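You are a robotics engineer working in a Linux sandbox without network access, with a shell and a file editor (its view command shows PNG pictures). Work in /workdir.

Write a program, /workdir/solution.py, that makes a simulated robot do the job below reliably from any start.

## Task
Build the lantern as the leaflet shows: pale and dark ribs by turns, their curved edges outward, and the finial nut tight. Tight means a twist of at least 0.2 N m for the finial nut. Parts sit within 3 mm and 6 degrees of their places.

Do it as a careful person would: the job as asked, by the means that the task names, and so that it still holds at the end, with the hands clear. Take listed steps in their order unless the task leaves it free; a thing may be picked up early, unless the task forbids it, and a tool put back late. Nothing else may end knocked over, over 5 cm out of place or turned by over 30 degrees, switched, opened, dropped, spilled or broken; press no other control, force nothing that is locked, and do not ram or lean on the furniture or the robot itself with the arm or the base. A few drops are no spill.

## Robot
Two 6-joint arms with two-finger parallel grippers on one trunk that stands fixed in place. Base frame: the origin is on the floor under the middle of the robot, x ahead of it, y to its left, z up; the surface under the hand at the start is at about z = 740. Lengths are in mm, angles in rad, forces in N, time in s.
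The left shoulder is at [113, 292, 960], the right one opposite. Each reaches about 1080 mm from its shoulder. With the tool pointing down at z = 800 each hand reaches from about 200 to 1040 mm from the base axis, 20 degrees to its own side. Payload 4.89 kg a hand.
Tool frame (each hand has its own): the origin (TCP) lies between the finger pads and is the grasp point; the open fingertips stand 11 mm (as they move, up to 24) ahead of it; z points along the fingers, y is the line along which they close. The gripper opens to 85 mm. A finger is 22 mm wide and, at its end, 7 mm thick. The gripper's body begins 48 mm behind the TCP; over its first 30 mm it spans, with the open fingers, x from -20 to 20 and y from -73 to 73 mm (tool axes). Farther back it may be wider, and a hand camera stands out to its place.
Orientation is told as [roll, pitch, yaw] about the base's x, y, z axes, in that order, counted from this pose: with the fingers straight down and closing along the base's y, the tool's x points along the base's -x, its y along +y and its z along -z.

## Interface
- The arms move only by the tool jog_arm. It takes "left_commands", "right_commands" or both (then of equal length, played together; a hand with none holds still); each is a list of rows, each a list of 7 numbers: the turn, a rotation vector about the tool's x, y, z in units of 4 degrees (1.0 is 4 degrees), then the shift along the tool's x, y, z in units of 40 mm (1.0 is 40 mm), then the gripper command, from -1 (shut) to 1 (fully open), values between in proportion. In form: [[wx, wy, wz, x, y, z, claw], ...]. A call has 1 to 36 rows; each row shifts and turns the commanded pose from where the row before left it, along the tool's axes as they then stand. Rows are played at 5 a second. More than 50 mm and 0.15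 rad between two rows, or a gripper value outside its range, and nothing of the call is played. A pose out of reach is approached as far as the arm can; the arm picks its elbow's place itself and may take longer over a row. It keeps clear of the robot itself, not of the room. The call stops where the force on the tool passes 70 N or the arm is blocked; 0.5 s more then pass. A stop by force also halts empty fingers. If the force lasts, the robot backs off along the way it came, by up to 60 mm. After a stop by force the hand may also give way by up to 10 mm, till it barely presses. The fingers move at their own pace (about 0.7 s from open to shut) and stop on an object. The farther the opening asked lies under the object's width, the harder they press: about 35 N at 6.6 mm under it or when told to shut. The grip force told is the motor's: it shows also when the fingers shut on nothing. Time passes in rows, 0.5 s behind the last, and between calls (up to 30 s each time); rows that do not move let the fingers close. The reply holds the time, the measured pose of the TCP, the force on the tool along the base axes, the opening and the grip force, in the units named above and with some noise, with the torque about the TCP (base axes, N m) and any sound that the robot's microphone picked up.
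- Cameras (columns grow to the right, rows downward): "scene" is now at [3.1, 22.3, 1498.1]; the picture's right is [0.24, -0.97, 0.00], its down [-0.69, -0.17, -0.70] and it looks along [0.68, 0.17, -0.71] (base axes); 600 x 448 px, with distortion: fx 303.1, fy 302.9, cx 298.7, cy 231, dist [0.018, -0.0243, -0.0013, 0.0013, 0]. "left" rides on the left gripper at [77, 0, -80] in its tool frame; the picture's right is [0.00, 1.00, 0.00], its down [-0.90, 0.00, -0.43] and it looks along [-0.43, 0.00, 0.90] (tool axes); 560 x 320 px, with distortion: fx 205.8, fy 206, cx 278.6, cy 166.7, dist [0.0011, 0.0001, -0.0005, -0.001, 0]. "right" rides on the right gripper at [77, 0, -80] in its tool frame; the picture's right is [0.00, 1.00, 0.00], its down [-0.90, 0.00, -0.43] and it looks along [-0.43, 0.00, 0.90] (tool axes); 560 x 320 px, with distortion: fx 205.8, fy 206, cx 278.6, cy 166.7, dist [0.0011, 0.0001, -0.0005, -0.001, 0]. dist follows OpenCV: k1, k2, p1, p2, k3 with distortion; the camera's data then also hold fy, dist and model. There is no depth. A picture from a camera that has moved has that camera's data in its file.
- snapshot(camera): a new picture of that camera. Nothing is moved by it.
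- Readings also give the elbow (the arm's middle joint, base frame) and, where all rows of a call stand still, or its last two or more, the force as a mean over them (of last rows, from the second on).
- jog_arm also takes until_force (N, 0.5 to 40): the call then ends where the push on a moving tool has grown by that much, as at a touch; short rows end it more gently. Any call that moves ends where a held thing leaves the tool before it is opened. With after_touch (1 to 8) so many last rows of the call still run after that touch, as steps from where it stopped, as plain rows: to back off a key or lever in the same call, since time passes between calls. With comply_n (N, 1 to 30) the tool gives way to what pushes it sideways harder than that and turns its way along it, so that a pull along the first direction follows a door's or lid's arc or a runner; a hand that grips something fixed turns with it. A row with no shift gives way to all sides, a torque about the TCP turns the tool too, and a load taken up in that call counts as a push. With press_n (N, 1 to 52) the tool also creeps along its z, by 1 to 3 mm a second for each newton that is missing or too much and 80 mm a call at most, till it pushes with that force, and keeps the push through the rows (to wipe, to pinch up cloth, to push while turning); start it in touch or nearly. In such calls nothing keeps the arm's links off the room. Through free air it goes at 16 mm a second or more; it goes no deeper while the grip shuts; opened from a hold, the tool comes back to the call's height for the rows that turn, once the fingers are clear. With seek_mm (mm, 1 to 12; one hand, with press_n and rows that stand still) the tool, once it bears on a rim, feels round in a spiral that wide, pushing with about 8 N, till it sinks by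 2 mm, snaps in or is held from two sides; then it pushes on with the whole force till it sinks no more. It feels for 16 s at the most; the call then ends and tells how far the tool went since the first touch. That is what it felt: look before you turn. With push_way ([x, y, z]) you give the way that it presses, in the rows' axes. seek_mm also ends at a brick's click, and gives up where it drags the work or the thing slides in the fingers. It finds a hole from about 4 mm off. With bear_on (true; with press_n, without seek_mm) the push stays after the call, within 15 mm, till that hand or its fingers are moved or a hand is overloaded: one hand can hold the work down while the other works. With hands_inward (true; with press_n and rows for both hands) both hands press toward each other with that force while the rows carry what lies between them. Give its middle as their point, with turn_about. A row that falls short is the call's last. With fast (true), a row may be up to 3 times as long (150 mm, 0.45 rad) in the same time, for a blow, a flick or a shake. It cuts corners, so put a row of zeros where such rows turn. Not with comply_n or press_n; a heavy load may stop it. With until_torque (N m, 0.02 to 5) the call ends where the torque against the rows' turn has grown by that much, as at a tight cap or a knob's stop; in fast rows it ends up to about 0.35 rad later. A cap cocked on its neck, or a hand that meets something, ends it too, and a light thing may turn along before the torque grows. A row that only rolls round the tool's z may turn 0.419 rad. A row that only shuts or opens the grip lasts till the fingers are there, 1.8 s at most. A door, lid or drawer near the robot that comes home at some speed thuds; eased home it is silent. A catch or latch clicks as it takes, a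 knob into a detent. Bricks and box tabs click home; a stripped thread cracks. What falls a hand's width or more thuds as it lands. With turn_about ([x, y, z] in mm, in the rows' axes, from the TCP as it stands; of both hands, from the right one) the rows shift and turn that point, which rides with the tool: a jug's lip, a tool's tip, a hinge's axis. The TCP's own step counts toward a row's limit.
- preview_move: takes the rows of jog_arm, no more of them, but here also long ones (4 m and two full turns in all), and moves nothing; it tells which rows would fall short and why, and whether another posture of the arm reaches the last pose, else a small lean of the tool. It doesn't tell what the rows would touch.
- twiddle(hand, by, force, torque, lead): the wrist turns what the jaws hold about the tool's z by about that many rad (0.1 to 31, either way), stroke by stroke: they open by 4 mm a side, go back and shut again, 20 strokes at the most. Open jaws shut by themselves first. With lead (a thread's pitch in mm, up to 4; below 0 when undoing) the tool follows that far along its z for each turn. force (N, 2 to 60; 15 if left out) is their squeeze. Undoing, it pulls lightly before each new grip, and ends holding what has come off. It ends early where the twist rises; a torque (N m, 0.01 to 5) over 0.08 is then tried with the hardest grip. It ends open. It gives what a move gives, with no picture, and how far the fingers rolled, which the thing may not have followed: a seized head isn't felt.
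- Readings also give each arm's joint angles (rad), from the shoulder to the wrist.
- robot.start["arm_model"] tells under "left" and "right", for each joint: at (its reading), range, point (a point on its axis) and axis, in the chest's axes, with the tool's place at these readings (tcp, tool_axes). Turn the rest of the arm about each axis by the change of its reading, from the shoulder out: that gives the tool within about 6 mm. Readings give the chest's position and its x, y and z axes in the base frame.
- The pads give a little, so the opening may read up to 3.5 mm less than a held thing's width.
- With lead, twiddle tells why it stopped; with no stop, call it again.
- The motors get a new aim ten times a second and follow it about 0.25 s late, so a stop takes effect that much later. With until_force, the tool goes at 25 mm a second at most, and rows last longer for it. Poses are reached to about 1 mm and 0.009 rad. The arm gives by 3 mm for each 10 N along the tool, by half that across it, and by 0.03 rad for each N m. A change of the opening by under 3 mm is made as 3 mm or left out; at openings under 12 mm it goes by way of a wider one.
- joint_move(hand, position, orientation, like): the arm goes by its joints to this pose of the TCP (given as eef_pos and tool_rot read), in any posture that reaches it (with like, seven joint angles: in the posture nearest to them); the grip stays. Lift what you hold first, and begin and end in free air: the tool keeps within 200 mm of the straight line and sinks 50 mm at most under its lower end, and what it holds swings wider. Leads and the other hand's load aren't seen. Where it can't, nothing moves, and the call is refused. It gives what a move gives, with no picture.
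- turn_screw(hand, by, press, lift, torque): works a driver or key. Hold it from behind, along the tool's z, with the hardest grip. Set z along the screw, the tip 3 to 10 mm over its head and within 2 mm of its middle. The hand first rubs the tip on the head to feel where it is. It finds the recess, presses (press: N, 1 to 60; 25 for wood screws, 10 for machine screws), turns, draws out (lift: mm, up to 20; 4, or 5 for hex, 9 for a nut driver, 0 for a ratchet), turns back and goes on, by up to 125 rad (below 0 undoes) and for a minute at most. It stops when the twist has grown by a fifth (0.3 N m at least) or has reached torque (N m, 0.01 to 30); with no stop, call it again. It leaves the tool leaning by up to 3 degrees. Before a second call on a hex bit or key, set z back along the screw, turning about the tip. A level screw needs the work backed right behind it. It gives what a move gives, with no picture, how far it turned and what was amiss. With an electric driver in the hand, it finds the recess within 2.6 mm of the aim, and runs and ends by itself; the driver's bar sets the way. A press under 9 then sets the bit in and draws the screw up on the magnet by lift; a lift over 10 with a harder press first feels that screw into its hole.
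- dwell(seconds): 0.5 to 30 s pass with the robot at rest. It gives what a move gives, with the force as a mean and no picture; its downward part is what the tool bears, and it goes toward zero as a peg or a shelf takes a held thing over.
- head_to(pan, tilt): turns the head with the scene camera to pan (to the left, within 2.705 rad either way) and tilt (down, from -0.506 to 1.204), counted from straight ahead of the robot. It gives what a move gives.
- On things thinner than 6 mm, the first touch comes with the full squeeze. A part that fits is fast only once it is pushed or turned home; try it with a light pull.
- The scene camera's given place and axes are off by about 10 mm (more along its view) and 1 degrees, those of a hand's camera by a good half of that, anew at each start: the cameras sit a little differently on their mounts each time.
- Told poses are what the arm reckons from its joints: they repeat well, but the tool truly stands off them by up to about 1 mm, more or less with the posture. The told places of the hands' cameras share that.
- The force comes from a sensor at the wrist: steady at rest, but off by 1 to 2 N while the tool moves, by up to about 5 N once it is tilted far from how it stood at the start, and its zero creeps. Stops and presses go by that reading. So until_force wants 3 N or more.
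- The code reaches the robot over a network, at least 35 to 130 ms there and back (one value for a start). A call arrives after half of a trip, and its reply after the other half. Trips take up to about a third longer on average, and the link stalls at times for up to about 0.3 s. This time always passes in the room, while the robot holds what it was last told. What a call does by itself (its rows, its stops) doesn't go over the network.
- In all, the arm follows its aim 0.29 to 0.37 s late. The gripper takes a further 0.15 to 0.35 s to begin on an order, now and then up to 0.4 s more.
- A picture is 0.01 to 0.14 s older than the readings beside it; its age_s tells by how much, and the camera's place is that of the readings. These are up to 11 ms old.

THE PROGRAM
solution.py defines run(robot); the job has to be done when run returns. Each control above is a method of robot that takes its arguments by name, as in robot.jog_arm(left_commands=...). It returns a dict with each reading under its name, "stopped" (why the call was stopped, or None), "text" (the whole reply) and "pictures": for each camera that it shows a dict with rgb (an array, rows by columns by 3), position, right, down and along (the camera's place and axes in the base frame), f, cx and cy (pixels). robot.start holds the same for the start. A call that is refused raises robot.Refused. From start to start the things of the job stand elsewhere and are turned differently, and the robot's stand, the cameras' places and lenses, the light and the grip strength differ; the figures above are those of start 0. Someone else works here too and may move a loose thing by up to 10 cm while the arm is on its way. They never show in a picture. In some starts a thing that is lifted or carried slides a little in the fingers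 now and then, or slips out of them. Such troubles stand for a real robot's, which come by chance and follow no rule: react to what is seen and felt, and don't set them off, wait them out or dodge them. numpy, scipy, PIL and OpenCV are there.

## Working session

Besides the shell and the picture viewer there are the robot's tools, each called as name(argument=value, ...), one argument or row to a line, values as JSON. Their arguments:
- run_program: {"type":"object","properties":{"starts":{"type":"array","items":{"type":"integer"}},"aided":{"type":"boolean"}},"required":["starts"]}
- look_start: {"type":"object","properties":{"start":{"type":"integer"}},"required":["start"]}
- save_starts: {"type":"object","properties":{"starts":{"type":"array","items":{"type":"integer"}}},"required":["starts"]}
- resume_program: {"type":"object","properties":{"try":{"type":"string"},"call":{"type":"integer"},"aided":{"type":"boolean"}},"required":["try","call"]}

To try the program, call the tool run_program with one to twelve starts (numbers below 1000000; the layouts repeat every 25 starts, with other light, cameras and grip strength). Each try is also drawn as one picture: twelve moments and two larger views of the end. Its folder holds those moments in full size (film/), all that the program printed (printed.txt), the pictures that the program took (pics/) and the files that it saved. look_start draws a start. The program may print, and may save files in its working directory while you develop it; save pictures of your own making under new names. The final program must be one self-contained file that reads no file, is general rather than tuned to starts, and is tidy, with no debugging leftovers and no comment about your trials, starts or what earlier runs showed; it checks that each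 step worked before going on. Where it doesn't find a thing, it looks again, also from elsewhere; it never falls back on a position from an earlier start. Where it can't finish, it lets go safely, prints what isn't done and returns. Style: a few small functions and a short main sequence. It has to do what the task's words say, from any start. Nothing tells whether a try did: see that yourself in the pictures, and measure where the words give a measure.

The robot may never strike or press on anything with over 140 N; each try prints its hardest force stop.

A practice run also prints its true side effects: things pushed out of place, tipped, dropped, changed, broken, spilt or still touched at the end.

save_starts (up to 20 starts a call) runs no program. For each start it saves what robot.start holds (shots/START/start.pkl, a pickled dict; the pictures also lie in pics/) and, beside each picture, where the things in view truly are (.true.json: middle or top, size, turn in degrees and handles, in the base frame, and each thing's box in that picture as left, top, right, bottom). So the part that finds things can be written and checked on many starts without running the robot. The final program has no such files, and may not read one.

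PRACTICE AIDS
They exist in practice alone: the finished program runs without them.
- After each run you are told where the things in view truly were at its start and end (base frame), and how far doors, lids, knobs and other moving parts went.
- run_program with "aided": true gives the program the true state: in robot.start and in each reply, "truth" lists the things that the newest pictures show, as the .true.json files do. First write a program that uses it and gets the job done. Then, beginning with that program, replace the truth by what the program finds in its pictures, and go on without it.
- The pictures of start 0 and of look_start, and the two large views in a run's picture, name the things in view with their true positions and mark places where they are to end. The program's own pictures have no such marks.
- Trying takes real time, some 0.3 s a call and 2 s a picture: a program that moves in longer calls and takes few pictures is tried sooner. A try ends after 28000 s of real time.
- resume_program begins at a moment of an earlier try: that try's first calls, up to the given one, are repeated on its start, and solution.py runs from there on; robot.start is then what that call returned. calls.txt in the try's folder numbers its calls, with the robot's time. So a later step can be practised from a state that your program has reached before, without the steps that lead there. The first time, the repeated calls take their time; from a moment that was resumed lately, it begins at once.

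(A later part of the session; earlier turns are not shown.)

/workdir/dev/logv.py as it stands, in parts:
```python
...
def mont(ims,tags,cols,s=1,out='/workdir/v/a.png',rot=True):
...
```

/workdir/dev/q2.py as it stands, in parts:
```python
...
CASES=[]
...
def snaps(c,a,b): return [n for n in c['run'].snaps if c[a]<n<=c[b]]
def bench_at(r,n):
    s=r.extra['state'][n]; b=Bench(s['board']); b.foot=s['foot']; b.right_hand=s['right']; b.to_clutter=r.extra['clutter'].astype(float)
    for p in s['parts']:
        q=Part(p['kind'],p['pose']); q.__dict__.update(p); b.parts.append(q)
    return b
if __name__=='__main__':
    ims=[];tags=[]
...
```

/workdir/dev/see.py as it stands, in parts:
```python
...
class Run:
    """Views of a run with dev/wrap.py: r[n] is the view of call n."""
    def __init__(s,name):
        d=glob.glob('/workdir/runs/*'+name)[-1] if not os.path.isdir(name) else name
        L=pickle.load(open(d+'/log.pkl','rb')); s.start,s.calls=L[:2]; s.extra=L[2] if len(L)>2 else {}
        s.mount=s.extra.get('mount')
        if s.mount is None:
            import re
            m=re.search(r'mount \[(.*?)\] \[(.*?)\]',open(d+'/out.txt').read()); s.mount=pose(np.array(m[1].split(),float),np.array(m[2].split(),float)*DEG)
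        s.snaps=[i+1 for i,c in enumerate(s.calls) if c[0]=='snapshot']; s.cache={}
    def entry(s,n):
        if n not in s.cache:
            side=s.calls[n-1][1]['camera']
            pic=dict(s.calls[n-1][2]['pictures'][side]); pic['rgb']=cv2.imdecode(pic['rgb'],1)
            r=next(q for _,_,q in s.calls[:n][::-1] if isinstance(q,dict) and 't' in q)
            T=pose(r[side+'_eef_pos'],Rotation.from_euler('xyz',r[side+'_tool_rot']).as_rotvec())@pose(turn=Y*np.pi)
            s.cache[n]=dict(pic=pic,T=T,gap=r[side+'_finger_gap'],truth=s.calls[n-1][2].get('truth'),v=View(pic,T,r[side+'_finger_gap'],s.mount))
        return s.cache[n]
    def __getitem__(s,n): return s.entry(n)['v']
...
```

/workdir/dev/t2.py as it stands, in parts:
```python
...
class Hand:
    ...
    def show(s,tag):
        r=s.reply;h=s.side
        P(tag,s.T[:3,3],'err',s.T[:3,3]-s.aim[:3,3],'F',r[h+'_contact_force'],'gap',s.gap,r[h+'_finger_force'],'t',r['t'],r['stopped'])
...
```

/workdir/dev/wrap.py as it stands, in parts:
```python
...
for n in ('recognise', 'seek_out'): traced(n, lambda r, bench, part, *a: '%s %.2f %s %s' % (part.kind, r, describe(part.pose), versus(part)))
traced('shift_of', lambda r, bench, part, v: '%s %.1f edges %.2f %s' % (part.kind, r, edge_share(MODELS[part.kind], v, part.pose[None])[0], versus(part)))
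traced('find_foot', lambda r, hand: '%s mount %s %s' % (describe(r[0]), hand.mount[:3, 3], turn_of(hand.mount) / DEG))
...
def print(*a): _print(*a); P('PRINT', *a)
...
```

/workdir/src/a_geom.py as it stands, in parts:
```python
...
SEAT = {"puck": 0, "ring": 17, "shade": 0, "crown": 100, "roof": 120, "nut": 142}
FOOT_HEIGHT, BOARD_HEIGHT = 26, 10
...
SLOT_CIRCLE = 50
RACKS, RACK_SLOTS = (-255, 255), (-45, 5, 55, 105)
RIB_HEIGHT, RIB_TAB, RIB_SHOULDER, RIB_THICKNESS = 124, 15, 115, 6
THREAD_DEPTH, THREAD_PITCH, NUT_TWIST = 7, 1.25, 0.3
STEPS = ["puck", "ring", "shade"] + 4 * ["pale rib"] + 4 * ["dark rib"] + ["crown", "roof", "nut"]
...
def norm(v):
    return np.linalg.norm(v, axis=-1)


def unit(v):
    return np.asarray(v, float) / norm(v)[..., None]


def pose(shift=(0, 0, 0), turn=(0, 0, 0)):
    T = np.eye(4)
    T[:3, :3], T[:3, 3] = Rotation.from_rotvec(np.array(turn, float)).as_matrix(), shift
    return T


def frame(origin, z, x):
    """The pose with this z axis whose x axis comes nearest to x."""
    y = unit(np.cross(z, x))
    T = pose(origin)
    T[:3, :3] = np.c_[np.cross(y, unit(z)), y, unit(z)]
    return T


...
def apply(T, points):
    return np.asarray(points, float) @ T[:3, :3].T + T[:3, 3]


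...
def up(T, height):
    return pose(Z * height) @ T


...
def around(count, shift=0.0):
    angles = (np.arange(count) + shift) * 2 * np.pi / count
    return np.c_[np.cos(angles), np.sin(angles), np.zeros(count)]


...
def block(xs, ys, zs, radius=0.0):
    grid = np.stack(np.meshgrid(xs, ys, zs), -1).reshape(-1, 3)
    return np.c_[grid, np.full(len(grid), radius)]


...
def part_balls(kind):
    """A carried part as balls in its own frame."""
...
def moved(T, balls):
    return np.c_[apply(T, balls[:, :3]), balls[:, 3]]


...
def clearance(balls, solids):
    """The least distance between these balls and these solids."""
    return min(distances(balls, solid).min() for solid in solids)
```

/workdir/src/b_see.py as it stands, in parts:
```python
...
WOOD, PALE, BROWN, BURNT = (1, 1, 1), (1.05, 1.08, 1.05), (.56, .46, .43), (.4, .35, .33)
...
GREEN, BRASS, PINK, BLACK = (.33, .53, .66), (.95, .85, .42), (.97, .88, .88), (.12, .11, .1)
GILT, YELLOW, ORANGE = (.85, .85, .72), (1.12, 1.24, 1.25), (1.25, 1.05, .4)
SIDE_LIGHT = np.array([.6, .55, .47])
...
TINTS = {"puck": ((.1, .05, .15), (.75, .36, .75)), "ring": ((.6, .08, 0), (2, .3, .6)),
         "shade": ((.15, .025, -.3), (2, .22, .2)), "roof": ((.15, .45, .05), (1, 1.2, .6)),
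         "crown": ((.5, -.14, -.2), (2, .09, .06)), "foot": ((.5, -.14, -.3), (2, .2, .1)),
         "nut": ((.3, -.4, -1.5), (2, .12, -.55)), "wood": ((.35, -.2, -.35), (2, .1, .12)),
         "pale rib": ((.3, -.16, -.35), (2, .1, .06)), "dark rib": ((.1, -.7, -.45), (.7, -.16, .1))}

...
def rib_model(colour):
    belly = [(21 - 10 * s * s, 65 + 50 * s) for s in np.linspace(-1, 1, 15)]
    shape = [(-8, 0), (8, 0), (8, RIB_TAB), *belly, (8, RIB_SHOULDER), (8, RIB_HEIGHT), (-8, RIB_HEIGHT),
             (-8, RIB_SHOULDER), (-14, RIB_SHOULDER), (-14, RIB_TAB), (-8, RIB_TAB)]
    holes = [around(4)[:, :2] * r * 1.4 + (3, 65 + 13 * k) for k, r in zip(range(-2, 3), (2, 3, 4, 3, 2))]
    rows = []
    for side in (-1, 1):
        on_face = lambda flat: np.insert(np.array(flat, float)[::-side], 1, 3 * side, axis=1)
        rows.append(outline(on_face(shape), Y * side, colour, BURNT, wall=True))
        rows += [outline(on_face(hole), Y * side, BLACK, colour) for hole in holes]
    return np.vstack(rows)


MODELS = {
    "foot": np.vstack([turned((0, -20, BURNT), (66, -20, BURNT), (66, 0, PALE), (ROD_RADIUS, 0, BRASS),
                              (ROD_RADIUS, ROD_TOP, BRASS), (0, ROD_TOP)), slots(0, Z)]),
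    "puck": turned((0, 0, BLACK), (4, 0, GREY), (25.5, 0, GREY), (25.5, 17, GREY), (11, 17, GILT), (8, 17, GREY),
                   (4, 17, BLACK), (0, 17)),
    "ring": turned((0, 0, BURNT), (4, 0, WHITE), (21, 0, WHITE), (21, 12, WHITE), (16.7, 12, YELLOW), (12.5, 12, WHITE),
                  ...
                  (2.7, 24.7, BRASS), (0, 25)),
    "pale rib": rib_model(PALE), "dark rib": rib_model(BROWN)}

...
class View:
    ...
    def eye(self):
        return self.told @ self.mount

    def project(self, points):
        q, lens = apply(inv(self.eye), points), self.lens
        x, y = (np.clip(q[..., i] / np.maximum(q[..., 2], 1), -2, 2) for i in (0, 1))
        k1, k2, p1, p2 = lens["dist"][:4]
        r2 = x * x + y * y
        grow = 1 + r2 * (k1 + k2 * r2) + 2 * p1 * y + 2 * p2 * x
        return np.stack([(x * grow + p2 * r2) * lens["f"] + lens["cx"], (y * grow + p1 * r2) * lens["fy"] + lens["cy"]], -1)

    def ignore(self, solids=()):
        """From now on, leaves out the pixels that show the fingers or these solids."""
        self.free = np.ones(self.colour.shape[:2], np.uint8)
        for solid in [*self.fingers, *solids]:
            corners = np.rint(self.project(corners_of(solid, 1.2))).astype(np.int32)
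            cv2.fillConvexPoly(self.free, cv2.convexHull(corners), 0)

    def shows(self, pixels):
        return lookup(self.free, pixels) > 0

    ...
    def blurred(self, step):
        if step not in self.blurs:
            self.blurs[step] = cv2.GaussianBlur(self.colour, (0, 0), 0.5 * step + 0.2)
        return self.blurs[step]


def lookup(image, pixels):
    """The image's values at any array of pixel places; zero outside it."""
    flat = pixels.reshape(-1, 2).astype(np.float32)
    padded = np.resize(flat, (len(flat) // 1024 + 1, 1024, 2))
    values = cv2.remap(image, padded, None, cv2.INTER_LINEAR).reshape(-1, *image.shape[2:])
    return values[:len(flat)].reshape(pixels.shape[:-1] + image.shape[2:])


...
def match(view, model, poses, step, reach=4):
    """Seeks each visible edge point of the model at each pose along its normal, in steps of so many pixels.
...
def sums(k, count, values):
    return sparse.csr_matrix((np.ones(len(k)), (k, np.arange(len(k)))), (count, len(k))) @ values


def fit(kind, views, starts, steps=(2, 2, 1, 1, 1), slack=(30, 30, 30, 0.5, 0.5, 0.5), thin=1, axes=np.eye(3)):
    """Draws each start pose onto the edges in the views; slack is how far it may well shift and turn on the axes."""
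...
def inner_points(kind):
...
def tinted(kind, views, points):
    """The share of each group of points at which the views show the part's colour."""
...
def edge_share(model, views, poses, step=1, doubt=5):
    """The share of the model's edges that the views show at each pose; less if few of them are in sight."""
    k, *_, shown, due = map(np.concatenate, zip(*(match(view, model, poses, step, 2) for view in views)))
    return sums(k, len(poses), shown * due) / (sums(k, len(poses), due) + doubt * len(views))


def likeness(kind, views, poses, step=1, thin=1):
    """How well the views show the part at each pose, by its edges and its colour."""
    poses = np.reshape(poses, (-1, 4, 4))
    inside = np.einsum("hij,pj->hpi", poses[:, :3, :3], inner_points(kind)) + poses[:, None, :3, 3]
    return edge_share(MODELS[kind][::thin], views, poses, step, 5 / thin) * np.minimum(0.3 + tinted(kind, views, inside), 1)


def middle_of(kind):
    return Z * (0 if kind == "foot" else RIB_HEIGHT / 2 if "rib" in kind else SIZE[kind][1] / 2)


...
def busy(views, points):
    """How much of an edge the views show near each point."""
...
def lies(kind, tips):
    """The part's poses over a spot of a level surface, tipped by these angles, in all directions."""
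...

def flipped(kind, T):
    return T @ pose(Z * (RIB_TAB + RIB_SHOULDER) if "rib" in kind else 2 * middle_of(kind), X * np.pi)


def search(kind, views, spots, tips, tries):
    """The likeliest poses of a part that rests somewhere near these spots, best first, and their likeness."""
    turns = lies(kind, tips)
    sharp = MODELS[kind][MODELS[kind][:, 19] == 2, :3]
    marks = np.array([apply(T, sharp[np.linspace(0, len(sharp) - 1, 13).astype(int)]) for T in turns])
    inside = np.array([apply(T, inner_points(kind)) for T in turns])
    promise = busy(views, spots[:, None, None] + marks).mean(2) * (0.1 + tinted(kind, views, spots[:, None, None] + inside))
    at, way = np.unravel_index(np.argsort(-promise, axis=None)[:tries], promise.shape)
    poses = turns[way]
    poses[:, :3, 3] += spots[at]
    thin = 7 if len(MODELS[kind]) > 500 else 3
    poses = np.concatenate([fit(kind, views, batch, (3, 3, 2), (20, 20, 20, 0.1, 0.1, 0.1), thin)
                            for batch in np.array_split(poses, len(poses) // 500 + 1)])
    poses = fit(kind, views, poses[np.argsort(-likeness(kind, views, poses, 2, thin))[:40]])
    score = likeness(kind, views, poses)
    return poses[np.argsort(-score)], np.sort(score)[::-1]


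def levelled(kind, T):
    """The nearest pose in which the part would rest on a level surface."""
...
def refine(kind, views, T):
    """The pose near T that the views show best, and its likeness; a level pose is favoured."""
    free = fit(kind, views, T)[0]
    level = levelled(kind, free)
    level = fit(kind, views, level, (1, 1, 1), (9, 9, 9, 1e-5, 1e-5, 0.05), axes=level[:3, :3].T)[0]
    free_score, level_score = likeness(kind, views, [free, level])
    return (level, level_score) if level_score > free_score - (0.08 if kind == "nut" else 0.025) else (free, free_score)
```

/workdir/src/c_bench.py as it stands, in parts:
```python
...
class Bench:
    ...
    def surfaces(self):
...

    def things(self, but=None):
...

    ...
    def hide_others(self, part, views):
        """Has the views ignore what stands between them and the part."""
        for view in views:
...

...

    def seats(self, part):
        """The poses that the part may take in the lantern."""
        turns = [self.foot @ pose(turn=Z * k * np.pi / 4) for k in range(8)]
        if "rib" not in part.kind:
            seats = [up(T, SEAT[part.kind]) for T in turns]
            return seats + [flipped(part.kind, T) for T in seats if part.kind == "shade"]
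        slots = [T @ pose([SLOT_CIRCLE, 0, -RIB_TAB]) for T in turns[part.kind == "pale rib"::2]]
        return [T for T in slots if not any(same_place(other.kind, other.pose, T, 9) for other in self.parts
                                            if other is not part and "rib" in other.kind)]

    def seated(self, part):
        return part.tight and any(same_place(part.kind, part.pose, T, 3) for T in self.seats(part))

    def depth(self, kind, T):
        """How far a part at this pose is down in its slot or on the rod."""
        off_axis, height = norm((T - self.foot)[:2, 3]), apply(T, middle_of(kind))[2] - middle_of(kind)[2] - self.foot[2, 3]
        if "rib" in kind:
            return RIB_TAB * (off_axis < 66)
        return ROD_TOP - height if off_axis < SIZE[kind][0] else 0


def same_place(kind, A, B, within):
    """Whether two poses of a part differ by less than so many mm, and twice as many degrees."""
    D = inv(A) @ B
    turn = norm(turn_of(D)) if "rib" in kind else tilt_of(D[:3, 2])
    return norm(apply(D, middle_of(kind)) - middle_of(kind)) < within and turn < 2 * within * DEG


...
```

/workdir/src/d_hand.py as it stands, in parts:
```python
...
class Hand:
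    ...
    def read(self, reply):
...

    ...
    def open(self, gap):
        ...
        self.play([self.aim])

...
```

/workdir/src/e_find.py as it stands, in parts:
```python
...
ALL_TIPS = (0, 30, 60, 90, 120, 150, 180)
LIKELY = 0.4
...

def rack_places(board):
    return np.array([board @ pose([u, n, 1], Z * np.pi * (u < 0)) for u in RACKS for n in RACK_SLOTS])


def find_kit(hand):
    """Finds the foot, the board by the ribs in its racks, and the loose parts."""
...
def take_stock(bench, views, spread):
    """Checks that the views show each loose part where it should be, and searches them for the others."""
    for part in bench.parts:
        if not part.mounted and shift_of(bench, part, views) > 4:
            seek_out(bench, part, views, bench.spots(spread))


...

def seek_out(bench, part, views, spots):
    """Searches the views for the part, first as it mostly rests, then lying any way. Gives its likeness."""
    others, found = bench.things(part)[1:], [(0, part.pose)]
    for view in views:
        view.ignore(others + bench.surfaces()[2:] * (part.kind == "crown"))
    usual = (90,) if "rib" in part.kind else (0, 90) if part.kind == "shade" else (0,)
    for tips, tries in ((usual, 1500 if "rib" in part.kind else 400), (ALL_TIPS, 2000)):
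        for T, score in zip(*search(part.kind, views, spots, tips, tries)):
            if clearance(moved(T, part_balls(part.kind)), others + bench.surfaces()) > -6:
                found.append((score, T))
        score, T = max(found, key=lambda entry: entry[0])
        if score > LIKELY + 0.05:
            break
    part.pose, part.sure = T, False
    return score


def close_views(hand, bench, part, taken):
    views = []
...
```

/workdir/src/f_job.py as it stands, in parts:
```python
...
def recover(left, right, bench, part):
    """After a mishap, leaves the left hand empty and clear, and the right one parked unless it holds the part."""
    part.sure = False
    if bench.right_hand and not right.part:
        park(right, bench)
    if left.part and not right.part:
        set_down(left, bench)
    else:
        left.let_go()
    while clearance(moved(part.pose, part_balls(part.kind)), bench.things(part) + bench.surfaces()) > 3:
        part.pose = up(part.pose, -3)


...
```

```bash
cd /workdir/dev; cat > q4.py <<'E'
exec(open('q2.py').read().split("if __name__")[0])
def parts_of(kind):
    M=MODELS[kind]; h=M[:,12]==BLACK[0]; x=M[:,0]; z=M[:,2]
    return dict(holes=M[h],straight=M[~h&(x<-13)],belly=M[~h&(x>10)],ends=M[~h&(x>-13)&(x<10)])
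out=[]
for i,c in enumerate(CASES):
    r=c['run']; b=bench_at(r,snaps(c,'c','d')[-1]); part=b.parts[c['index']]; kind=part.kind; mid=apply(c['pose'],Z*62); g=apply(c['guess'],Z*62)
    for tag,(p,q) in (('drop','ab'),('surv','bc'),('near','cd')):
        V=[r[n] for n in snaps(c,p,q)][:5 if tag=='surv' else 2]; others=b.things(part)[1:]
        for v in V: v.ignore(others)
        spots=b.spots(1.5); spots=spots[norm((spots-g)[:,:2])<200]
        P=np.concatenate([search(kind,V,spots,t,n)[0] for t,n in (((90,),1500),(ALL_TIPS,2000))])
        P=np.array([T for T in P if clearance(moved(T,part_balls(kind)),others+b.surfaces())>-6]).reshape(-1,4,4)
        P=np.concatenate([c['pose'][None],P]); d=norm(P[:,:3,3]+62*P[:,:3,2]-mid)
        F=np.c_[d,likeness(kind,V,P),np.array([edge_share(m,V,P,1,2) for m in parts_of(kind).values()]).T,tinted(kind,V,np.einsum("hij,pj->hpi",P[:,:3,:3],inner_points(kind))+P[:,None,:3,3]),[clearance(moved(T,part_balls(kind)),others+b.surfaces()) for T in P]]
        out.append((i,tag,F,P))
        good=F[1:][F[1:,0]<12]; bad=F[F[:,0]>25]
        best=lambda A:A[np.argmax(A[:,1])] if len(A) else None
        f=lambda a:'-' if a is None else ' '.join('%2.0f'%(100*x) for x in a[1:7])
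        print(i,kind[0],tag,'true',f(F[0]),'| found','-' if not len(good) else '%.0f'%(100*good[:,1].max()),'| false',f(best(bad)),flush=True)
pickle.dump(out,open('/tmp/q4.pkl','wb'))
E
time python3 q4.py
```

```text
0 p drop true 54 88 67 15 46 51 | found 45 | false 43 37  6 52 37 96
0 p surv true 62 83 63 14 44 72 | found - | false 46 24 33 57 20 86
0 p near true 60 89 40 47 42 98 | found 58 | false 44 39 18 31 59 63
1 p drop true 62 87 18 56 45 86 | found 63 | false 43 26 16 44 30 70
1 p surv true 58 83 38 52 37 90 | found - | false 31 17 29 32 39 103
1 p near true 65 88 59 36 61 92 | found 66 | false 33 16 24 61 24 67
2 p drop true 53 82 59 19 51 106 | found - | false 36 28 16 50 28 96
2 p surv true 45 76 38  5 34 94 | found - | false 36 29 20 54 20 103
2 p near true 56 86 47  6 50 90 | found 44 | false 31 27 14 38 34 97
3 p drop true 38 10 57 44 28 74 | found - | false 36 17 11 54 46 63
3 p surv true 25 19 55  5  9 55 | found - | false 39 13 10 70 34 103
3 p near true 37 12 58 55 32 96 | found - | false 43  2 42 53 29 85
4 p drop true 29 85 68 57 57 10 | found - | false 46  0  0 55 18 170
4 p surv true 44 81 53 42 46 43 | found - | false 39 16 56 38 22 112
4 p near true 70 87 11 69 56 86 | found - | false 47  0  0 49 54 70
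5 p drop true 27 84 39 47 24 22 | found - | false 44 23  5 63 29 68
5 p surv true 34 85 39 41 28 32 | found - | false 32 18 25 50 18 94
5 p near true 59 86 24 69 36 57 | found - | false 32  0  5 56 19 135
6 d drop true 62 10 63 79 51 108 | found - | false 48 21 42 39 60 74
6 d surv true 61 14 46 80 48 99 | found 58 | false 30 20 26 44 14 63
6 d near true 63  8 68 81 47 97 | found - | false 45 24 35 56 37 86
7 d drop true 68 39 67 75 69 98 | found 70 | false 31  0  0 27 42 70
7 d surv true 59  8 53 79 61 90 | found 56 | false 32  0 37 16 28 70
7 d near true 75 41 69 88 70 71 | found 76 | false 56  0 74  0  0 70
8 p drop true 26 87 53 56 48 10 | found - | false 57 37  2 67 39 70
8 p surv true 47 81 57 43 42 46 | found - | false 40 13 35 55 44 67
8 p near true 62 82 14 60 51 75 | found - | false 77  0  0 80 74 86
9 p drop true 63 88 41 53 53 86 | found 57 | false 32 25 11 61 20 98
9 p surv true 60 86 33 55 43 90 | found - | false 48 20  8 81 22 115
9 p near true 74 83 12 77 63 98 | found 82 | false 46  0  0 58 22 70
10 p drop true 43 82 32 44 42 51 | found - | false 45 27  6 73 13 142
10 p surv true 41 86 42 31 39 46 | found - | false 47 24  7 80 24 114
10 p near true 39 81 42 60 51 34 | found - | false 66  0  0 81 73 57
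11 p drop true 57 87 11 46 43 98 | found 51 | false 45 27 19 73 46 86
11 p surv true 55 84 42 25 37 69 | found - | false -
11 p near true 61 83 42 61 44 92 | found 61 | false 50  8 64 53 46 97
12 p drop true 67 43 51 85 56 107 | found 61 | false 41 21 42 59 37 70
12 p surv true 43 23 33 48 39 87 | found - | false 31 13 37 41  7 81
12 p near true 62 22 48 81 53 97 | found - | false 37 23 35 66 15 84
13 p drop true 57 28 42 54 59 112 | found - | false 43  0 10 55 41 85
13 p surv true 57 24 69 66 51 98 | found - | false 36 10  5 67 21 112
13 p near true 52 54 77 36 37 98 | found - | false 36 23 30 46 25 108
14 d drop true 75 80 74 73 64 98 | found 78 | false 46  0  0 54 50 70
14 d surv true 69 73 55 71 63 86 | found 73 | false -
14 d near true 83 86 83 83 72 75 | found 85 | false 51  0 16 68 33 70
15 d drop true 77 35 77 83 72 70 | found 76 | false -
15 d surv true 69 13 69 75 64 78 | found 78 | false -
15 d near true 77 20 64 88 76 81 | found 77 | false 30  0  0 38 25 70
16 d drop true 43 13 66 18 33 84 | found - | false 39  0 21 43 38 70
16 d surv true 38 12 64 19 31 73 | found 29 | false 29  8  4 40 18 75
16 d near true 57 17 67 42 58 95 | found 51 | false 32  7  6 17 44 70
17 p drop true 41 82 44 36 54 36 | found - | false 48  0  0 60  0 70
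17 p surv true 48 79 52 39 47 51 | found - | false 43 21 51 34  6 85
17 p near true 70 88  7 70 56 86 | found - | false 42 16  9 53 48 92
18 p drop true 57 88 12 45 47 67 | found 57 | false 29  1 23 30 32 90
18 p surv true 46 71 34 13 31 99 | found 66 | false 45 22 27 54 29 77
18 p near true 78 89 88  9 62 98 | found 72 | false 49  0  0 61 13 70
19 d drop true 79 80 66 83 71 98 | found 80 | false 46 13 48 67 42 86
19 d surv true 75 73 55 89 61 99 | found 77 | false -
19 d near true 80 84 64 91 66 98 | found 81 | false 59  0 29 71 43 70
20 p drop true 57 41 35 64 57 109 | found - | false 48 18 14 85 22 105
20 p surv true 52 21 65 55 53 98 | found 30 | false 28  0  7 42 24 135
20 p near true 51 49 75 37 38 98 | found - | false 38  0 27  7 51 70
21 d drop true 78 25 88 83 74 92 | found 77 | false -
21 d surv true 65 12 77 75 67 64 | found 66 | false -
21 d near true 80 40 86 92 65 98 | found 80 | false -
real	1m56.063s
user	2m9.582s
sys	0m5.712s
```

```bash
cd /workdir/dev; cat > q5.py <<'E'
exec(open('q2.py').read().split("if __name__")[0])
for i,c in enumerate(CASES):
    r=c['run']; b=bench_at(r,snaps(c,'c','d')[-1]); part=b.parts[c['index']]; part.pose=T=c['pose']; rows=[];outs=[]
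    V=[r[n] for n in snaps(c,'a','d')]; b.hide_others(part,V)
    for v in V:
        w=unit(v.eye[:3,3]-part.middle)@T[:3,1]
        if abs(w)<.4: continue
        for pts,L in ((inner_points('rib'),rows),(block([-17,23],[0],[52,65,78])[:,:3],outs)):
            px=v.project(apply(T,pts+Y*3*np.sign(w))); col=lookup(v.blurred(1),px)[v.shows(px)]
            L.extend(np.c_[col[:,0],col[:,1:]/np.maximum(col[:,:1],.25)])
    if rows: print(i,c['kind'][0],'y.z %.1f'%T[2,1],np.percentile(rows,[10,90],axis=0).T.round(2).tolist(),'out %.2f'%np.median(np.array(outs)[:,0]))
print(TINTS['pale rib'],TINTS['dark rib'])
E
python3 q5.py
```

```text
0 p y.z -1.0 [[0.94, 1.17], [0.04, 0.11], [-0.03, 0.04]] out 0.58
1 p y.z -1.0 [[1.1, 1.22], [0.05, 0.11], [-0.02, 0.04]] out 0.79
2 p y.z 0.9 [[0.56, 1.0], [0.04, 0.09], [-0.07, 0.02]] out 0.41
4 p y.z -1.0 [[1.1, 1.25], [0.07, 0.12], [-0.01, 0.04]] out 0.78
5 p y.z -1.0 [[1.08, 1.21], [0.08, 0.12], [0.01, 0.06]] out 0.70
6 d y.z -0.0 [[0.24, 0.25], [-0.6, -0.48], [-0.33, -0.18]] out 0.74
7 d y.z 0.0 [[0.26, 0.34], [-0.71, -0.59], [-0.46, -0.35]] out 0.89
8 p y.z -1.0 [[1.1, 1.23], [0.07, 0.12], [-0.02, 0.04]] out 0.77
9 p y.z -1.0 [[1.1, 1.25], [0.05, 0.1], [-0.03, 0.04]] out 0.82
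10 p y.z 1.0 [[1.01, 1.23], [0.08, 0.12], [0.0, 0.07]] out 0.82
11 p y.z 1.0 [[1.01, 1.23], [0.07, 0.1], [0.01, 0.05]] out 0.77
12 p y.z -0.0 [[0.61, 0.7], [-0.09, -0.05], [-0.23, -0.19]] out 0.71
13 p y.z -0.0 [[0.52, 0.62], [-0.11, -0.05], [-0.26, -0.14]] out 0.76
14 d y.z -1.0 [[0.45, 0.6], [-0.41, -0.17], [-0.02, 0.22]] out 0.77
15 d y.z -0.0 [[0.23, 0.3], [-0.65, -0.53], [-0.41, -0.23]] out 0.39
16 d y.z 0.0 [[0.16, 0.26], [-0.6, -0.34], [-0.43, -0.23]] out 0.72
17 p y.z -1.0 [[1.07, 1.25], [0.07, 0.12], [-0.03, 0.03]] out 0.67
18 p y.z 1.0 [[0.93, 1.18], [0.06, 0.1], [-0.02, 0.06]] out 0.58
19 d y.z -1.0 [[0.43, 0.58], [-0.44, -0.24], [-0.06, 0.13]] out 0.81
20 p y.z -0.0 [[0.54, 0.64], [-0.03, -0.01], [-0.18, -0.12]] out 0.75
21 d y.z -0.0 [[0.25, 0.32], [-0.61, -0.46], [-0.39, -0.28]] out 0.43
((0.3, -0.16, -0.35), (2, 0.1, 0.06)) ((0.1, -0.7, -0.45), (0.7, -0.16, 0.1))
```

```bash
cd /workdir; cat > dev/ed.py <<'E'
def sub(p,a,b):
    p='/workdir/'+p; s=open(p).read(); assert s.count(a)==1,(p,a,s.count(a)); open(p,'w').write(s.replace(a,b))
def func(p,name,new):
    """replaces a top-level function or a method"""
    import re
    p='/workdir/'+p; s=open(p).read(); m=re.search(r'^( *)def %s\(.*\n(?:(?:\1 +.*)?\n)*'%name,s,re.M); assert m,name
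    old=m.group(0).rstrip('\n'); new=new.strip('\n')
    open(p,'w').write(s[:m.start()]+(new+s[m.start()+len(old):] if new else s[m.end():]))
E
python3 - <<'E'
import sys; sys.path.insert(0,'dev')
from ed import *
B='src/b_see.py'
sub(B,'"pale rib": ((.3, -.16, -.35), (2, .1, .06)), "dark rib": ((.1, -.7, -.45), (.7, -.16, .1))}','"pale rib": ((.3, -.16, -.35), (2, .17, .12)), "dark rib": ((.1, -.8, -.5), (.7, -.16, .25))}')
sub(B,'GILT, YELLOW, ORANGE = (.85, .85, .72), (1.12, 1.24, 1.25), (1.25, 1.05, .4)','GILT, YELLOW, ORANGE, BIRCH = (.85, .85, .72), (1.12, 1.24, 1.25), (1.25, 1.05, .4), (1.3, 1.36, 1.33)')
sub(B,'"pale rib": rib_model(PALE), "dark rib": rib_model(BROWN)}','''"pale rib": rib_model(BIRCH), "dark rib": rib_model(BROWN)}


@lru_cache(None)
def features(kind):
    """The pieces of a model that all have to show. A rib has holes, two long edges and two ends."""
    model = MODELS[kind]
    if "rib" not in kind:
        return [model]
    across, along = np.abs(model[:, :3] - RIB_HOLE).T[::2]
    piece = np.select([along > 49.9, across < 7, model[:, 0] < 0], [0, 1, 2], 3)
    return [model[piece == k] for k in range(4)]''')
sub(B,'+ (3, 65 + 13 * k) for','+ (RIB_HOLE + Z * k * HOLE_PITCH)[::2] for')
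sub('src/a_geom.py','THREAD_DEPTH, THREAD_PITCH','RIB_HOLE, HOLE_PITCH = np.array([3.0, 0, 65]), 13\nTHREAD_DEPTH, THREAD_PITCH')
func(B,'edge_share','''
def edge_share(model, views, poses, step=1, thin=1):
    """The share of the model's edges that the views show at each pose; rather low if few of them are in sight."""
    k, *_, shown, due = map(np.concatenate, zip(*(match(view, model[::thin], poses, step, 2) for view in views)))
    doubt = (8 + 2 * len(views)) / thin
    return (sums(k, len(poses), shown * due) + 0.2 * doubt) / (sums(k, len(poses), due) + doubt)
''')
func(B,'likeness','''
def likeness(kind, views, poses, step=1, thin=1):
    """How well the views show the part at each pose, by its edges and its colour."""
    poses = np.reshape(poses, (-1, 4, 4))
    shares = [edge_share(piece, views, poses, step, thin) for piece in features(kind)]
    inside = np.einsum("hij,pj->hpi", poses[:, :3, :3], inner_points(kind)) + poses[:, None, :3, 3]
    return np.prod(shares, 0) ** (1 / len(shares)) * np.minimum(0.3 + tinted(kind, views, inside), 1)
''')
func(B,'flipped','''
def flipped(kind, T):
    return T @ pose(2 * middle_of(kind), X * np.pi)


def doubles(kind, T):
    """T and the poses in which the part would look much the same."""
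    if "rib" in kind:
        return [T] + [T @ pose(RIB_HOLE, axis * np.pi) @ pose(-RIB_HOLE) for axis in (X, Y, Z)]
    return [T] if kind in ("shade", "nut") else [T, flipped(kind, T)]


def flat_ribs(view, spots):
    """Poses of a rib that lies near these spots, wherever the view shows a row of five dark dots."""
    (yy, xy), (_, xx) = map(np.gradient, np.gradient(view.blurred(3)[..., 0]))
    dots = cv2.dilate(np.maximum(xx + yy - np.hypot(xx - yy, 2 * xy), 0) ** 0.1 * view.free, np.ones((3, 3)))
    places = (spots[:, None] + block(*2 * [np.arange(-9, 10, 3)], [0, BOARD_HEIGHT])[:, :3]).reshape(-1, 3)
    places, ways = places[np.argsort(-lookup(dots, view.project(places)))[:1500]], around(90)[:45]
    rows = lookup(dots, view.project(places[:, None, None] + ways[:, None] * np.c_[-2:3] * HOLE_PITCH)).prod(2)
    best = zip(*np.unravel_index(np.argsort(-rows, axis=None)[:12], rows.shape))
    return [T for at, way in best
            for T in doubles("rib", frame(places[at] - 3 * Z, ways[way], np.cross(Z, ways[way])) @ pose(-RIB_HOLE))]
''')
func(B,'search','''
def search(kind, views, spots, tips, tries, hints=()):
    """The likeliest poses of a part that rests near these spots or hinted poses, best first, and their likeness."""
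    turns = lies(kind, tips)
    sharp = MODELS[kind][MODELS[kind][:, 19] == 2, :3]
    marks = np.array([apply(T, sharp[np.linspace(0, len(sharp) - 1, 13).astype(int)]) for T in turns])
    inside = np.array([apply(T, inner_points(kind)) for T in turns])
    promise = busy(views, spots[:, None, None] + marks).mean(2) * (0.1 + tinted(kind, views, spots[:, None, None] + inside))
    at, way = np.unravel_index(np.argsort(-promise, axis=None)[:tries], promise.shape)
    poses = turns[way]
    poses[:, :3, 3] += spots[at]
    thin = 7 if len(MODELS[kind]) > 500 else 3
    poses = np.concatenate([fit(kind, views, batch, (3, 3, 2), (20, 20, 20, 0.1, 0.1, 0.1), thin)
                            for batch in np.array_split(poses, len(poses) // 500 + 1)])
    poses = fit(kind, views, [*poses[np.argsort(-likeness(kind, views, poses, 2, thin))[:40]], *hints])
    score = likeness(kind, views, poses)
    return poses[np.argsort(-score)], np.sort(score)[::-1]
''')
func('src/e_find.py','seek_out','''
def seek_out(bench, part, views, spots):
    """Searches the views for the part, first as it mostly rests, then lying any way. Gives its likeness."""
    others, found = bench.things(part)[1:], [(0, part.pose)]
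    for view in views:
        view.ignore(others + bench.surfaces()[2:] * (part.kind == "crown"))
    usual, hints = (0, 90) if part.kind == "shade" else (0,), []
    if "rib" in part.kind:
        usual, hints = (0, 90), bench.open_slots(part) + [T for view in views for T in flat_ribs(view, spots)]
    for tips, tries in ((usual, 1000 if hints else 400), (ALL_TIPS, 2000)):
        found += [(score, T) for T, score in zip(*search(part.kind, views, spots, tips, tries, hints))
                  if -6 < bench.support(part, T) < 6]
        score, T = max(found, key=lambda entry: entry[0])
        if score > LIKELY + 0.1:
            break
    part.pose, part.sure = T, False
    return score
''')
C='src/c_bench.py'
func(C,'seats','''
    def seats(self, part):
        """The poses that the part may take in the lantern."""
        turns = [self.foot @ pose(turn=Z * k * np.pi / 4) for k in range(8)]
        if "rib" in part.kind:
            return self.vacant(part, [T @ pose([SLOT_CIRCLE, 0, -RIB_TAB]) for T in turns[part.kind == "pale rib"::2]])
        seats = [up(T, SEAT[part.kind]) for T in turns]
        return seats + [flipped(part.kind, T) for T in seats if part.kind == "shade"]

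    def open_slots(self, rib):
        in_foot = [self.foot @ pose(turn=Z * k * np.pi / 4) @ pose([SLOT_CIRCLE, 0, -RIB_TAB]) for k in range(8)]
        return self.vacant(rib, in_foot + rack_places(self.board))

    def vacant(self, rib, slots):
        others = [other.middle for other in self.parts if other is not rib and "rib" in other.kind]
        return [T for T in slots if norm(others - apply(T, middle_of("rib"))).min() > 15]

    def support(self, part, T):
        """The gap between the part at this pose and what it could rest on; below zero if it would be inside."""
        if "rib" in part.kind and any(norm((T - slot)[:3, 3]) < 8 for slot in self.open_slots(part)):
            return 0
        return clearance(moved(T, part_balls(part.kind)), self.things(part)[1:] + self.surfaces())
''')
sub(C,'def same_place(','''def rack_places(board):
    return [board @ pose([u, n, 1], Z * np.pi * (u < 0)) for u in RACKS for n in RACK_SLOTS]


def same_place(''')
func('src/e_find.py','rack_places','')
sub('src/f_job.py','while clearance(moved(part.pose, part_balls(part.kind)), bench.things(part) + bench.surfaces()) > 3:','while bench.support(part, part.pose) > 3:')
sub('dev/wrap.py',"edge_share(MODELS[part.kind], v, part.pose[None])","edge_share(MODELS[part.kind], v, part.pose[None])")
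E
cd dev; cat > q6.py <<'E'
exec(open('q2.py').read().split("if __name__")[0])
print([len(f) for f in features('pale rib')])
for i,c in enumerate(CASES):
    r=c['run']; b=bench_at(r,snaps(c,'c','d')[-1]); part=b.parts[c['index']]; kind=part.kind; mid=apply(c['pose'],RIB_HOLE); g=apply(c['guess'],Z*62)
    line='%2d %s'%(i,kind[0])
    for tag,(p,q) in (('drop','ab'),('surv','bc'),('both','ac'),('near','cd')):
        V=[r[n] for n in snaps(c,p,q)][:2 if tag=='near' else 9]
        spots=b.spots(1.5); spots=spots[norm((spots-g)[:,:2])<(200 if tag!='surv' else 999)]
        found=[]; _search=search
        def search(*a):
            P,s=_search(*a); found.extend((x,T) for T,x in zip(P,s) if -6<b.support(part,T)<6); return P,s
        t0=time.time(); s=seek_out(b,part,V,spots); search=_search
        d=norm(apply(part.pose,RIB_HOLE)-mid); false=max([x for x,T in found if norm(apply(T,RIB_HOLE)-mid)>25]+[0])
        line+=' | %s %s %2.0f (true %2.0f false %2.0f)'%(tag,'ok ' if d<8 else 'MIS',100*s,100*likeness(kind,V,c['pose'])[0],100*false)
    print(line,flush=True)
E
time python3 q6.py
```

```text
[40, 48, 30, 56]
 0 p | drop ok  68 (true 67 false 30) | surv ok  72 (true 67 false 34) | both ok  72 (true 70 false 31) | near ok  59 (true 60 false 22)
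 1 p | drop ok  60 (true 63 false 32) | surv ok  60 (true 59 false 25) | both ok  62 (true 63 false 23) | near ok  69 (true 67 false 26)
 2 p | drop ok  53 (true 51 false 25) | surv ok  45 (true 46 false 33) | both ok  51 (true 50 false 30) | near ok  41 (true 51 false 30)
 3 p | drop MIS 29 (true 28 false 29) | surv MIS 39 (true 26 false 36) | both ok  41 (true 28 false 21) | near MIS 34 (true 30 false 34)
 4 p | drop ok  64 (true 67 false 23) | surv ok  41 (true 59 false 19) | both ok  44 (true 66 false 28) | near MIS 41 (true 65 false 27)
 5 p | drop ok  58 (true 50 false 33) | surv ok  60 (true 53 false 25) | both ok  62 (true 53 false 22) | near ok  64 (true 56 false 29)
 6 d | drop ok  42 (true 41 false 36) | surv ok  46 (true 43 false 28) | both ok  48 (true 45 false 21) | near ok  42 (true 41 false 34)
 7 d | drop ok  54 (true 53 false 24) | surv ok  40 (true 42 false 26) | both ok  50 (true 50 false 24) | near ok  58 (true 57 false 26)
 8 p | drop ok  65 (true 61 false 20) | surv ok  61 (true 58 false 30) | both ok  65 (true 62 false 30) | near ok  61 (true 58 false 32)
 9 p | drop ok  63 (true 62 false 22) | surv ok  62 (true 62 false 28) | both ok  64 (true 64 false 25) | near ok  71 (true 69 false 28)
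10 p | drop ok  53 (true 53 false 31) | surv ok  59 (true 59 false 27) | both ok  59 (true 59 false 27) | near ok  62 (true 60 false 29)
11 p | drop ok  57 (true 58 false 23) | surv ok  60 (true 57 false 27) | both ok  60 (true 59 false 25) | near ok  60 (true 57 false 31)
12 p | drop ok  48 (true 50 false 32) | surv MIS 28 (true 39 false 28) | both ok  44 (true 48 false 24) | near MIS 30 (true 41 false 30)
13 p | drop ok  40 (true 40 false 28) | surv MIS 25 (true 47 false 19) | both ok  44 (true 48 false 26) | near MIS 28 (true 46 false 28)
14 d | drop ok  64 (true 64 false 12) | surv ok  66 (true 63 false 11) | both ok  69 (true 66 false 10) | near ok  73 (true 72 false 20)
15 d | drop ok  53 (true 57 false 10) | surv ok  52 (true 50 false 24) | both ok  59 (true 56 false 10) | near ok  52 (true 52 false 20)
16 d | drop MIS 35 (true 31 false 29) | surv ok  27 (true 32 false 22) | both ok  29 (true 33 false 25) | near ok  35 (true 39 false 24)
17 p | drop ok  63 (true 62 false 26) | surv ok  48 (true 58 false 38) | both ok  39 (true 63 false 21) | near ok  66 (true 67 false 30)
18 p | drop ok  62 (true 62 false 26) | surv ok  74 (true 56 false 33) | both ok  71 (true 59 false 31) | near ok  76 (true 75 false 29)
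19 d | drop ok  68 (true 67 false 11) | surv ok  68 (true 66 false 16) | both ok  71 (true 70 false 14) | near ok  68 (true 68 false 34)
20 p | drop MIS 30 (true 42 false 30) | surv ok  47 (true 44 false 38) | both ok  47 (true 47 false 31) | near MIS 30 (true 44 false 30)
21 d | drop ok  57 (true 57 false  7) | surv ok  47 (true 47 false 26) | both ok  55 (true 54 false 27) | near ok  61 (true 61 false 24)
real	9m7.204s
user	7m53.967s
sys	0m35.035s
```

```bash
cd /workdir/dev; cat > q7.py <<'E'
exec(open('q2.py').read().split("if __name__")[0])
for i in (2,3,4,8,15,16,17):
    c=CASES[i]; b=bench_at(c['run'],snaps(c,'c','d')[-1]); print(i,'%.1f'%b.support(b.parts[c['index']],c['pose']),end='; ')
print()
# variants on dropped ribs
for i,c in enumerate(CASES):
    r=c['run']; b=bench_at(r,snaps(c,'c','d')[-1]); part=b.parts[c['index']]; kind=part.kind; part.pose=c['pose']; line='%2d %s'%(i,kind[0])
    N=snaps(c,'c','d'); V=[r[n] for n in N]; b.hide_others(part,V)
    P=fit(kind,V,doubles(kind,c['pose'])); err=norm(P[:,:3,3]+62*P[:,:3,2]+3.5*P[:,:3,0]-c['truth']['centre'])
    line+=' err %s'%err.round(0).astype(int)
    for W in (V[:2],V[2:],V):
        line+=' | %s'%(100*np.array([refine(kind,W,T)[1] for T in P])).round().astype(int)
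    print(line)
E
python3 q7.py
cat > q8.py <<'E'
exec(open('q2.py').read().split("if __name__")[0])
# seated ribs
R={'p':[],'d':[]}
for d in sorted(glob.glob('/workdir/runs/016_*')+glob.glob('/workdir/runs/017_*32[3468]')):
    r=Run(d)
    for n,m in zip(r.snaps,r.snaps[1:]):
        if m-n>4 or n not in r.extra['state'] or m not in r.extra['state']: continue
        b=bench_at(r,m); b0=bench_at(r,n)
        for p,p0 in zip(b.parts,b0.parts):
            if 'rib' in p.kind and not p.sure and not p0.sure and not p.mounted and b.seated(p):
                V=[r[n],r[m]]; b.hide_others(p,V)
                F=[refine(p.kind,V,T) for T in doubles(p.kind,p.pose)]
                R[p.kind[0]].append([s for T,s in F]+[edge_share(f,V,F[0][0][None])[0] for f in features(p.kind)])
for k,A in R.items():
    A=np.array(A); print(k,len(A),'own',np.percentile(A[:,0],[0,10,50]).round(2),'lead over doubles',np.percentile(A[:,:1]-A[:,1:4],[0,10,50],axis=0).T.round(2).tolist(),'pieces',np.percentile(A[:,4:],[0,50],axis=0).T.round(2).tolist())
E
python3 q8.py
```

```text
2 -0.4; 3 -6.1; 4 -8.1; 8 -4.4; 15 -2.1; 16 -6.9; 17 -6.4; 
 0 p err [2 6 7 4] | [59 53 35 42] | [73 65 41 48] | [70 63 40 47]
 1 p err [1 6 7 2] | [69 62 35 43] | [68 61 36 38] | [72 64 33 43]
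 2 p err [1 6 6 4] | [53 48 21 25] | [66 60 32 35] | [63 57 27 30]
 3 p err [8 7 9 8] | [35 34 27 30] | [27 21 22 19] | [38 38 26 27]
 4 p err [1 6 6 2] | [66 59 39 38] | [63 57 31 40] | [66 59 35 41]
 5 p err [6 1 2 7] | [58 65 44 42] | [61 69 34 31] | [62 71 41 36]
 6 d err [1 6 6 3] | [48 49 39 39] | [44 44 42 41] | [49 49 41 41]
 7 d err [1 4 5 4] | [59 55 40 43] | [53 48 35 37] | [60 55 39 43]
 8 p err [2 6 7 4] | [61 55 36 40] | [63 57 31 36] | [63 57 34 39]
 9 p err [1 5 6 3] | [71 65 42 42] | [64 59 33 40] | [71 65 39 42]
10 p err [2 5 6 3] | [61 56 35 38] | [60 54 33 41] | [63 57 36 42]
11 p err [1 5 6 3] | [60 56 36 38] | [63 58 36 40] | [65 59 33 36]
12 p err [1 6 6 2] | [51 49 35 36] | [48 40 37 37] | [57 55 44 45]
13 p err [1 5 5 1] | [47 45 39 42] | [59 54 38 43] | [58 55 43 43]
14 d err [1 5 6 4] | [71 64 36 42] | [65 61 34 38] | [72 64 37 42]
15 d err [1 3 4 3] | [56 48 42 47] | [54 49 39 45] | [59 49 42 48]
16 d err [ 7  1  4 11] | [42 43 31 34] | [42 43 28 28] | [45 46 33 32]
17 p err [1 6 7 3] | [66 60 38 37] | [63 56 34 39] | [67 60 34 40]
18 p err [1 6 6 3] | [78 70 37 41] | [59 53 38 43] | [73 65 38 42]
19 d err [1 5 6 3] | [68 61 48 52] | [65 58 32 40] | [70 63 41 43]
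20 p err [1 4 4 1] | [40 39 30 32] | [55 51 38 42] | [55 52 41 44]
21 d err [1 2 3 3] | [60 50 43 50] | [57 49 44 49] | [63 49 45 52]
p 25 own [0.42 0.45 0.52] lead over doubles [[-0.04, 0.01, 0.03], [0.07, 0.09, 0.19], [0.06, 0.09, 0.15]] pieces [[0.37, 0.46], [0.47, 0.66], [0.29, 0.48], [0.46, 0.67]]
d 30 own [0.4  0.42 0.46] lead over doubles [[-0.01, -0.0, 0.01], [0.04, 0.09, 0.14], [0.04, 0.07, 0.12]] pieces [[0.32, 0.43], [0.23, 0.33], [0.36, 0.47], [0.68, 0.72]]
```

```bash
cd /workdir/dev; cat > q9.py <<'E'
exec(open('q2.py').read().split("if __name__")[0])
ims=[]
c=CASES[4]; r=c['run']; b=bench_at(r,snaps(c,'c','d')[-1])
for n in (snaps(c,'c','d')[0],snaps(c,'b','c')[0],snaps(c,'b','c')[2],snaps(c,'b','c')[4]):
    e=r.entry(n); im=cv2.resize(e['pic']['rgb'],None,fx=1.4,fy=1.4,interpolation=cv2.INTER_CUBIC)
    for P,col in ((np.array([[-340,-105,0],[340,-105,0],[340,175,0],[-340,175,0]]),(255,0,0)),(np.array([[-540,-150,-10],[540,-150,-10]]),(0,0,255))):
      for a,bb in zip(P,np.roll(P,1,0)):
        for q in (e['v'].project(apply(b.board,np.linspace(a,bb,50)))+.5)*1.4-.5: cv2.circle(im,tuple(np.rint(q).astype(int)),1,col,-1)
    ims.append(im)
mont(ims,'abcd',2)
E
python3 q9.py
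```

```text
(no output)
```

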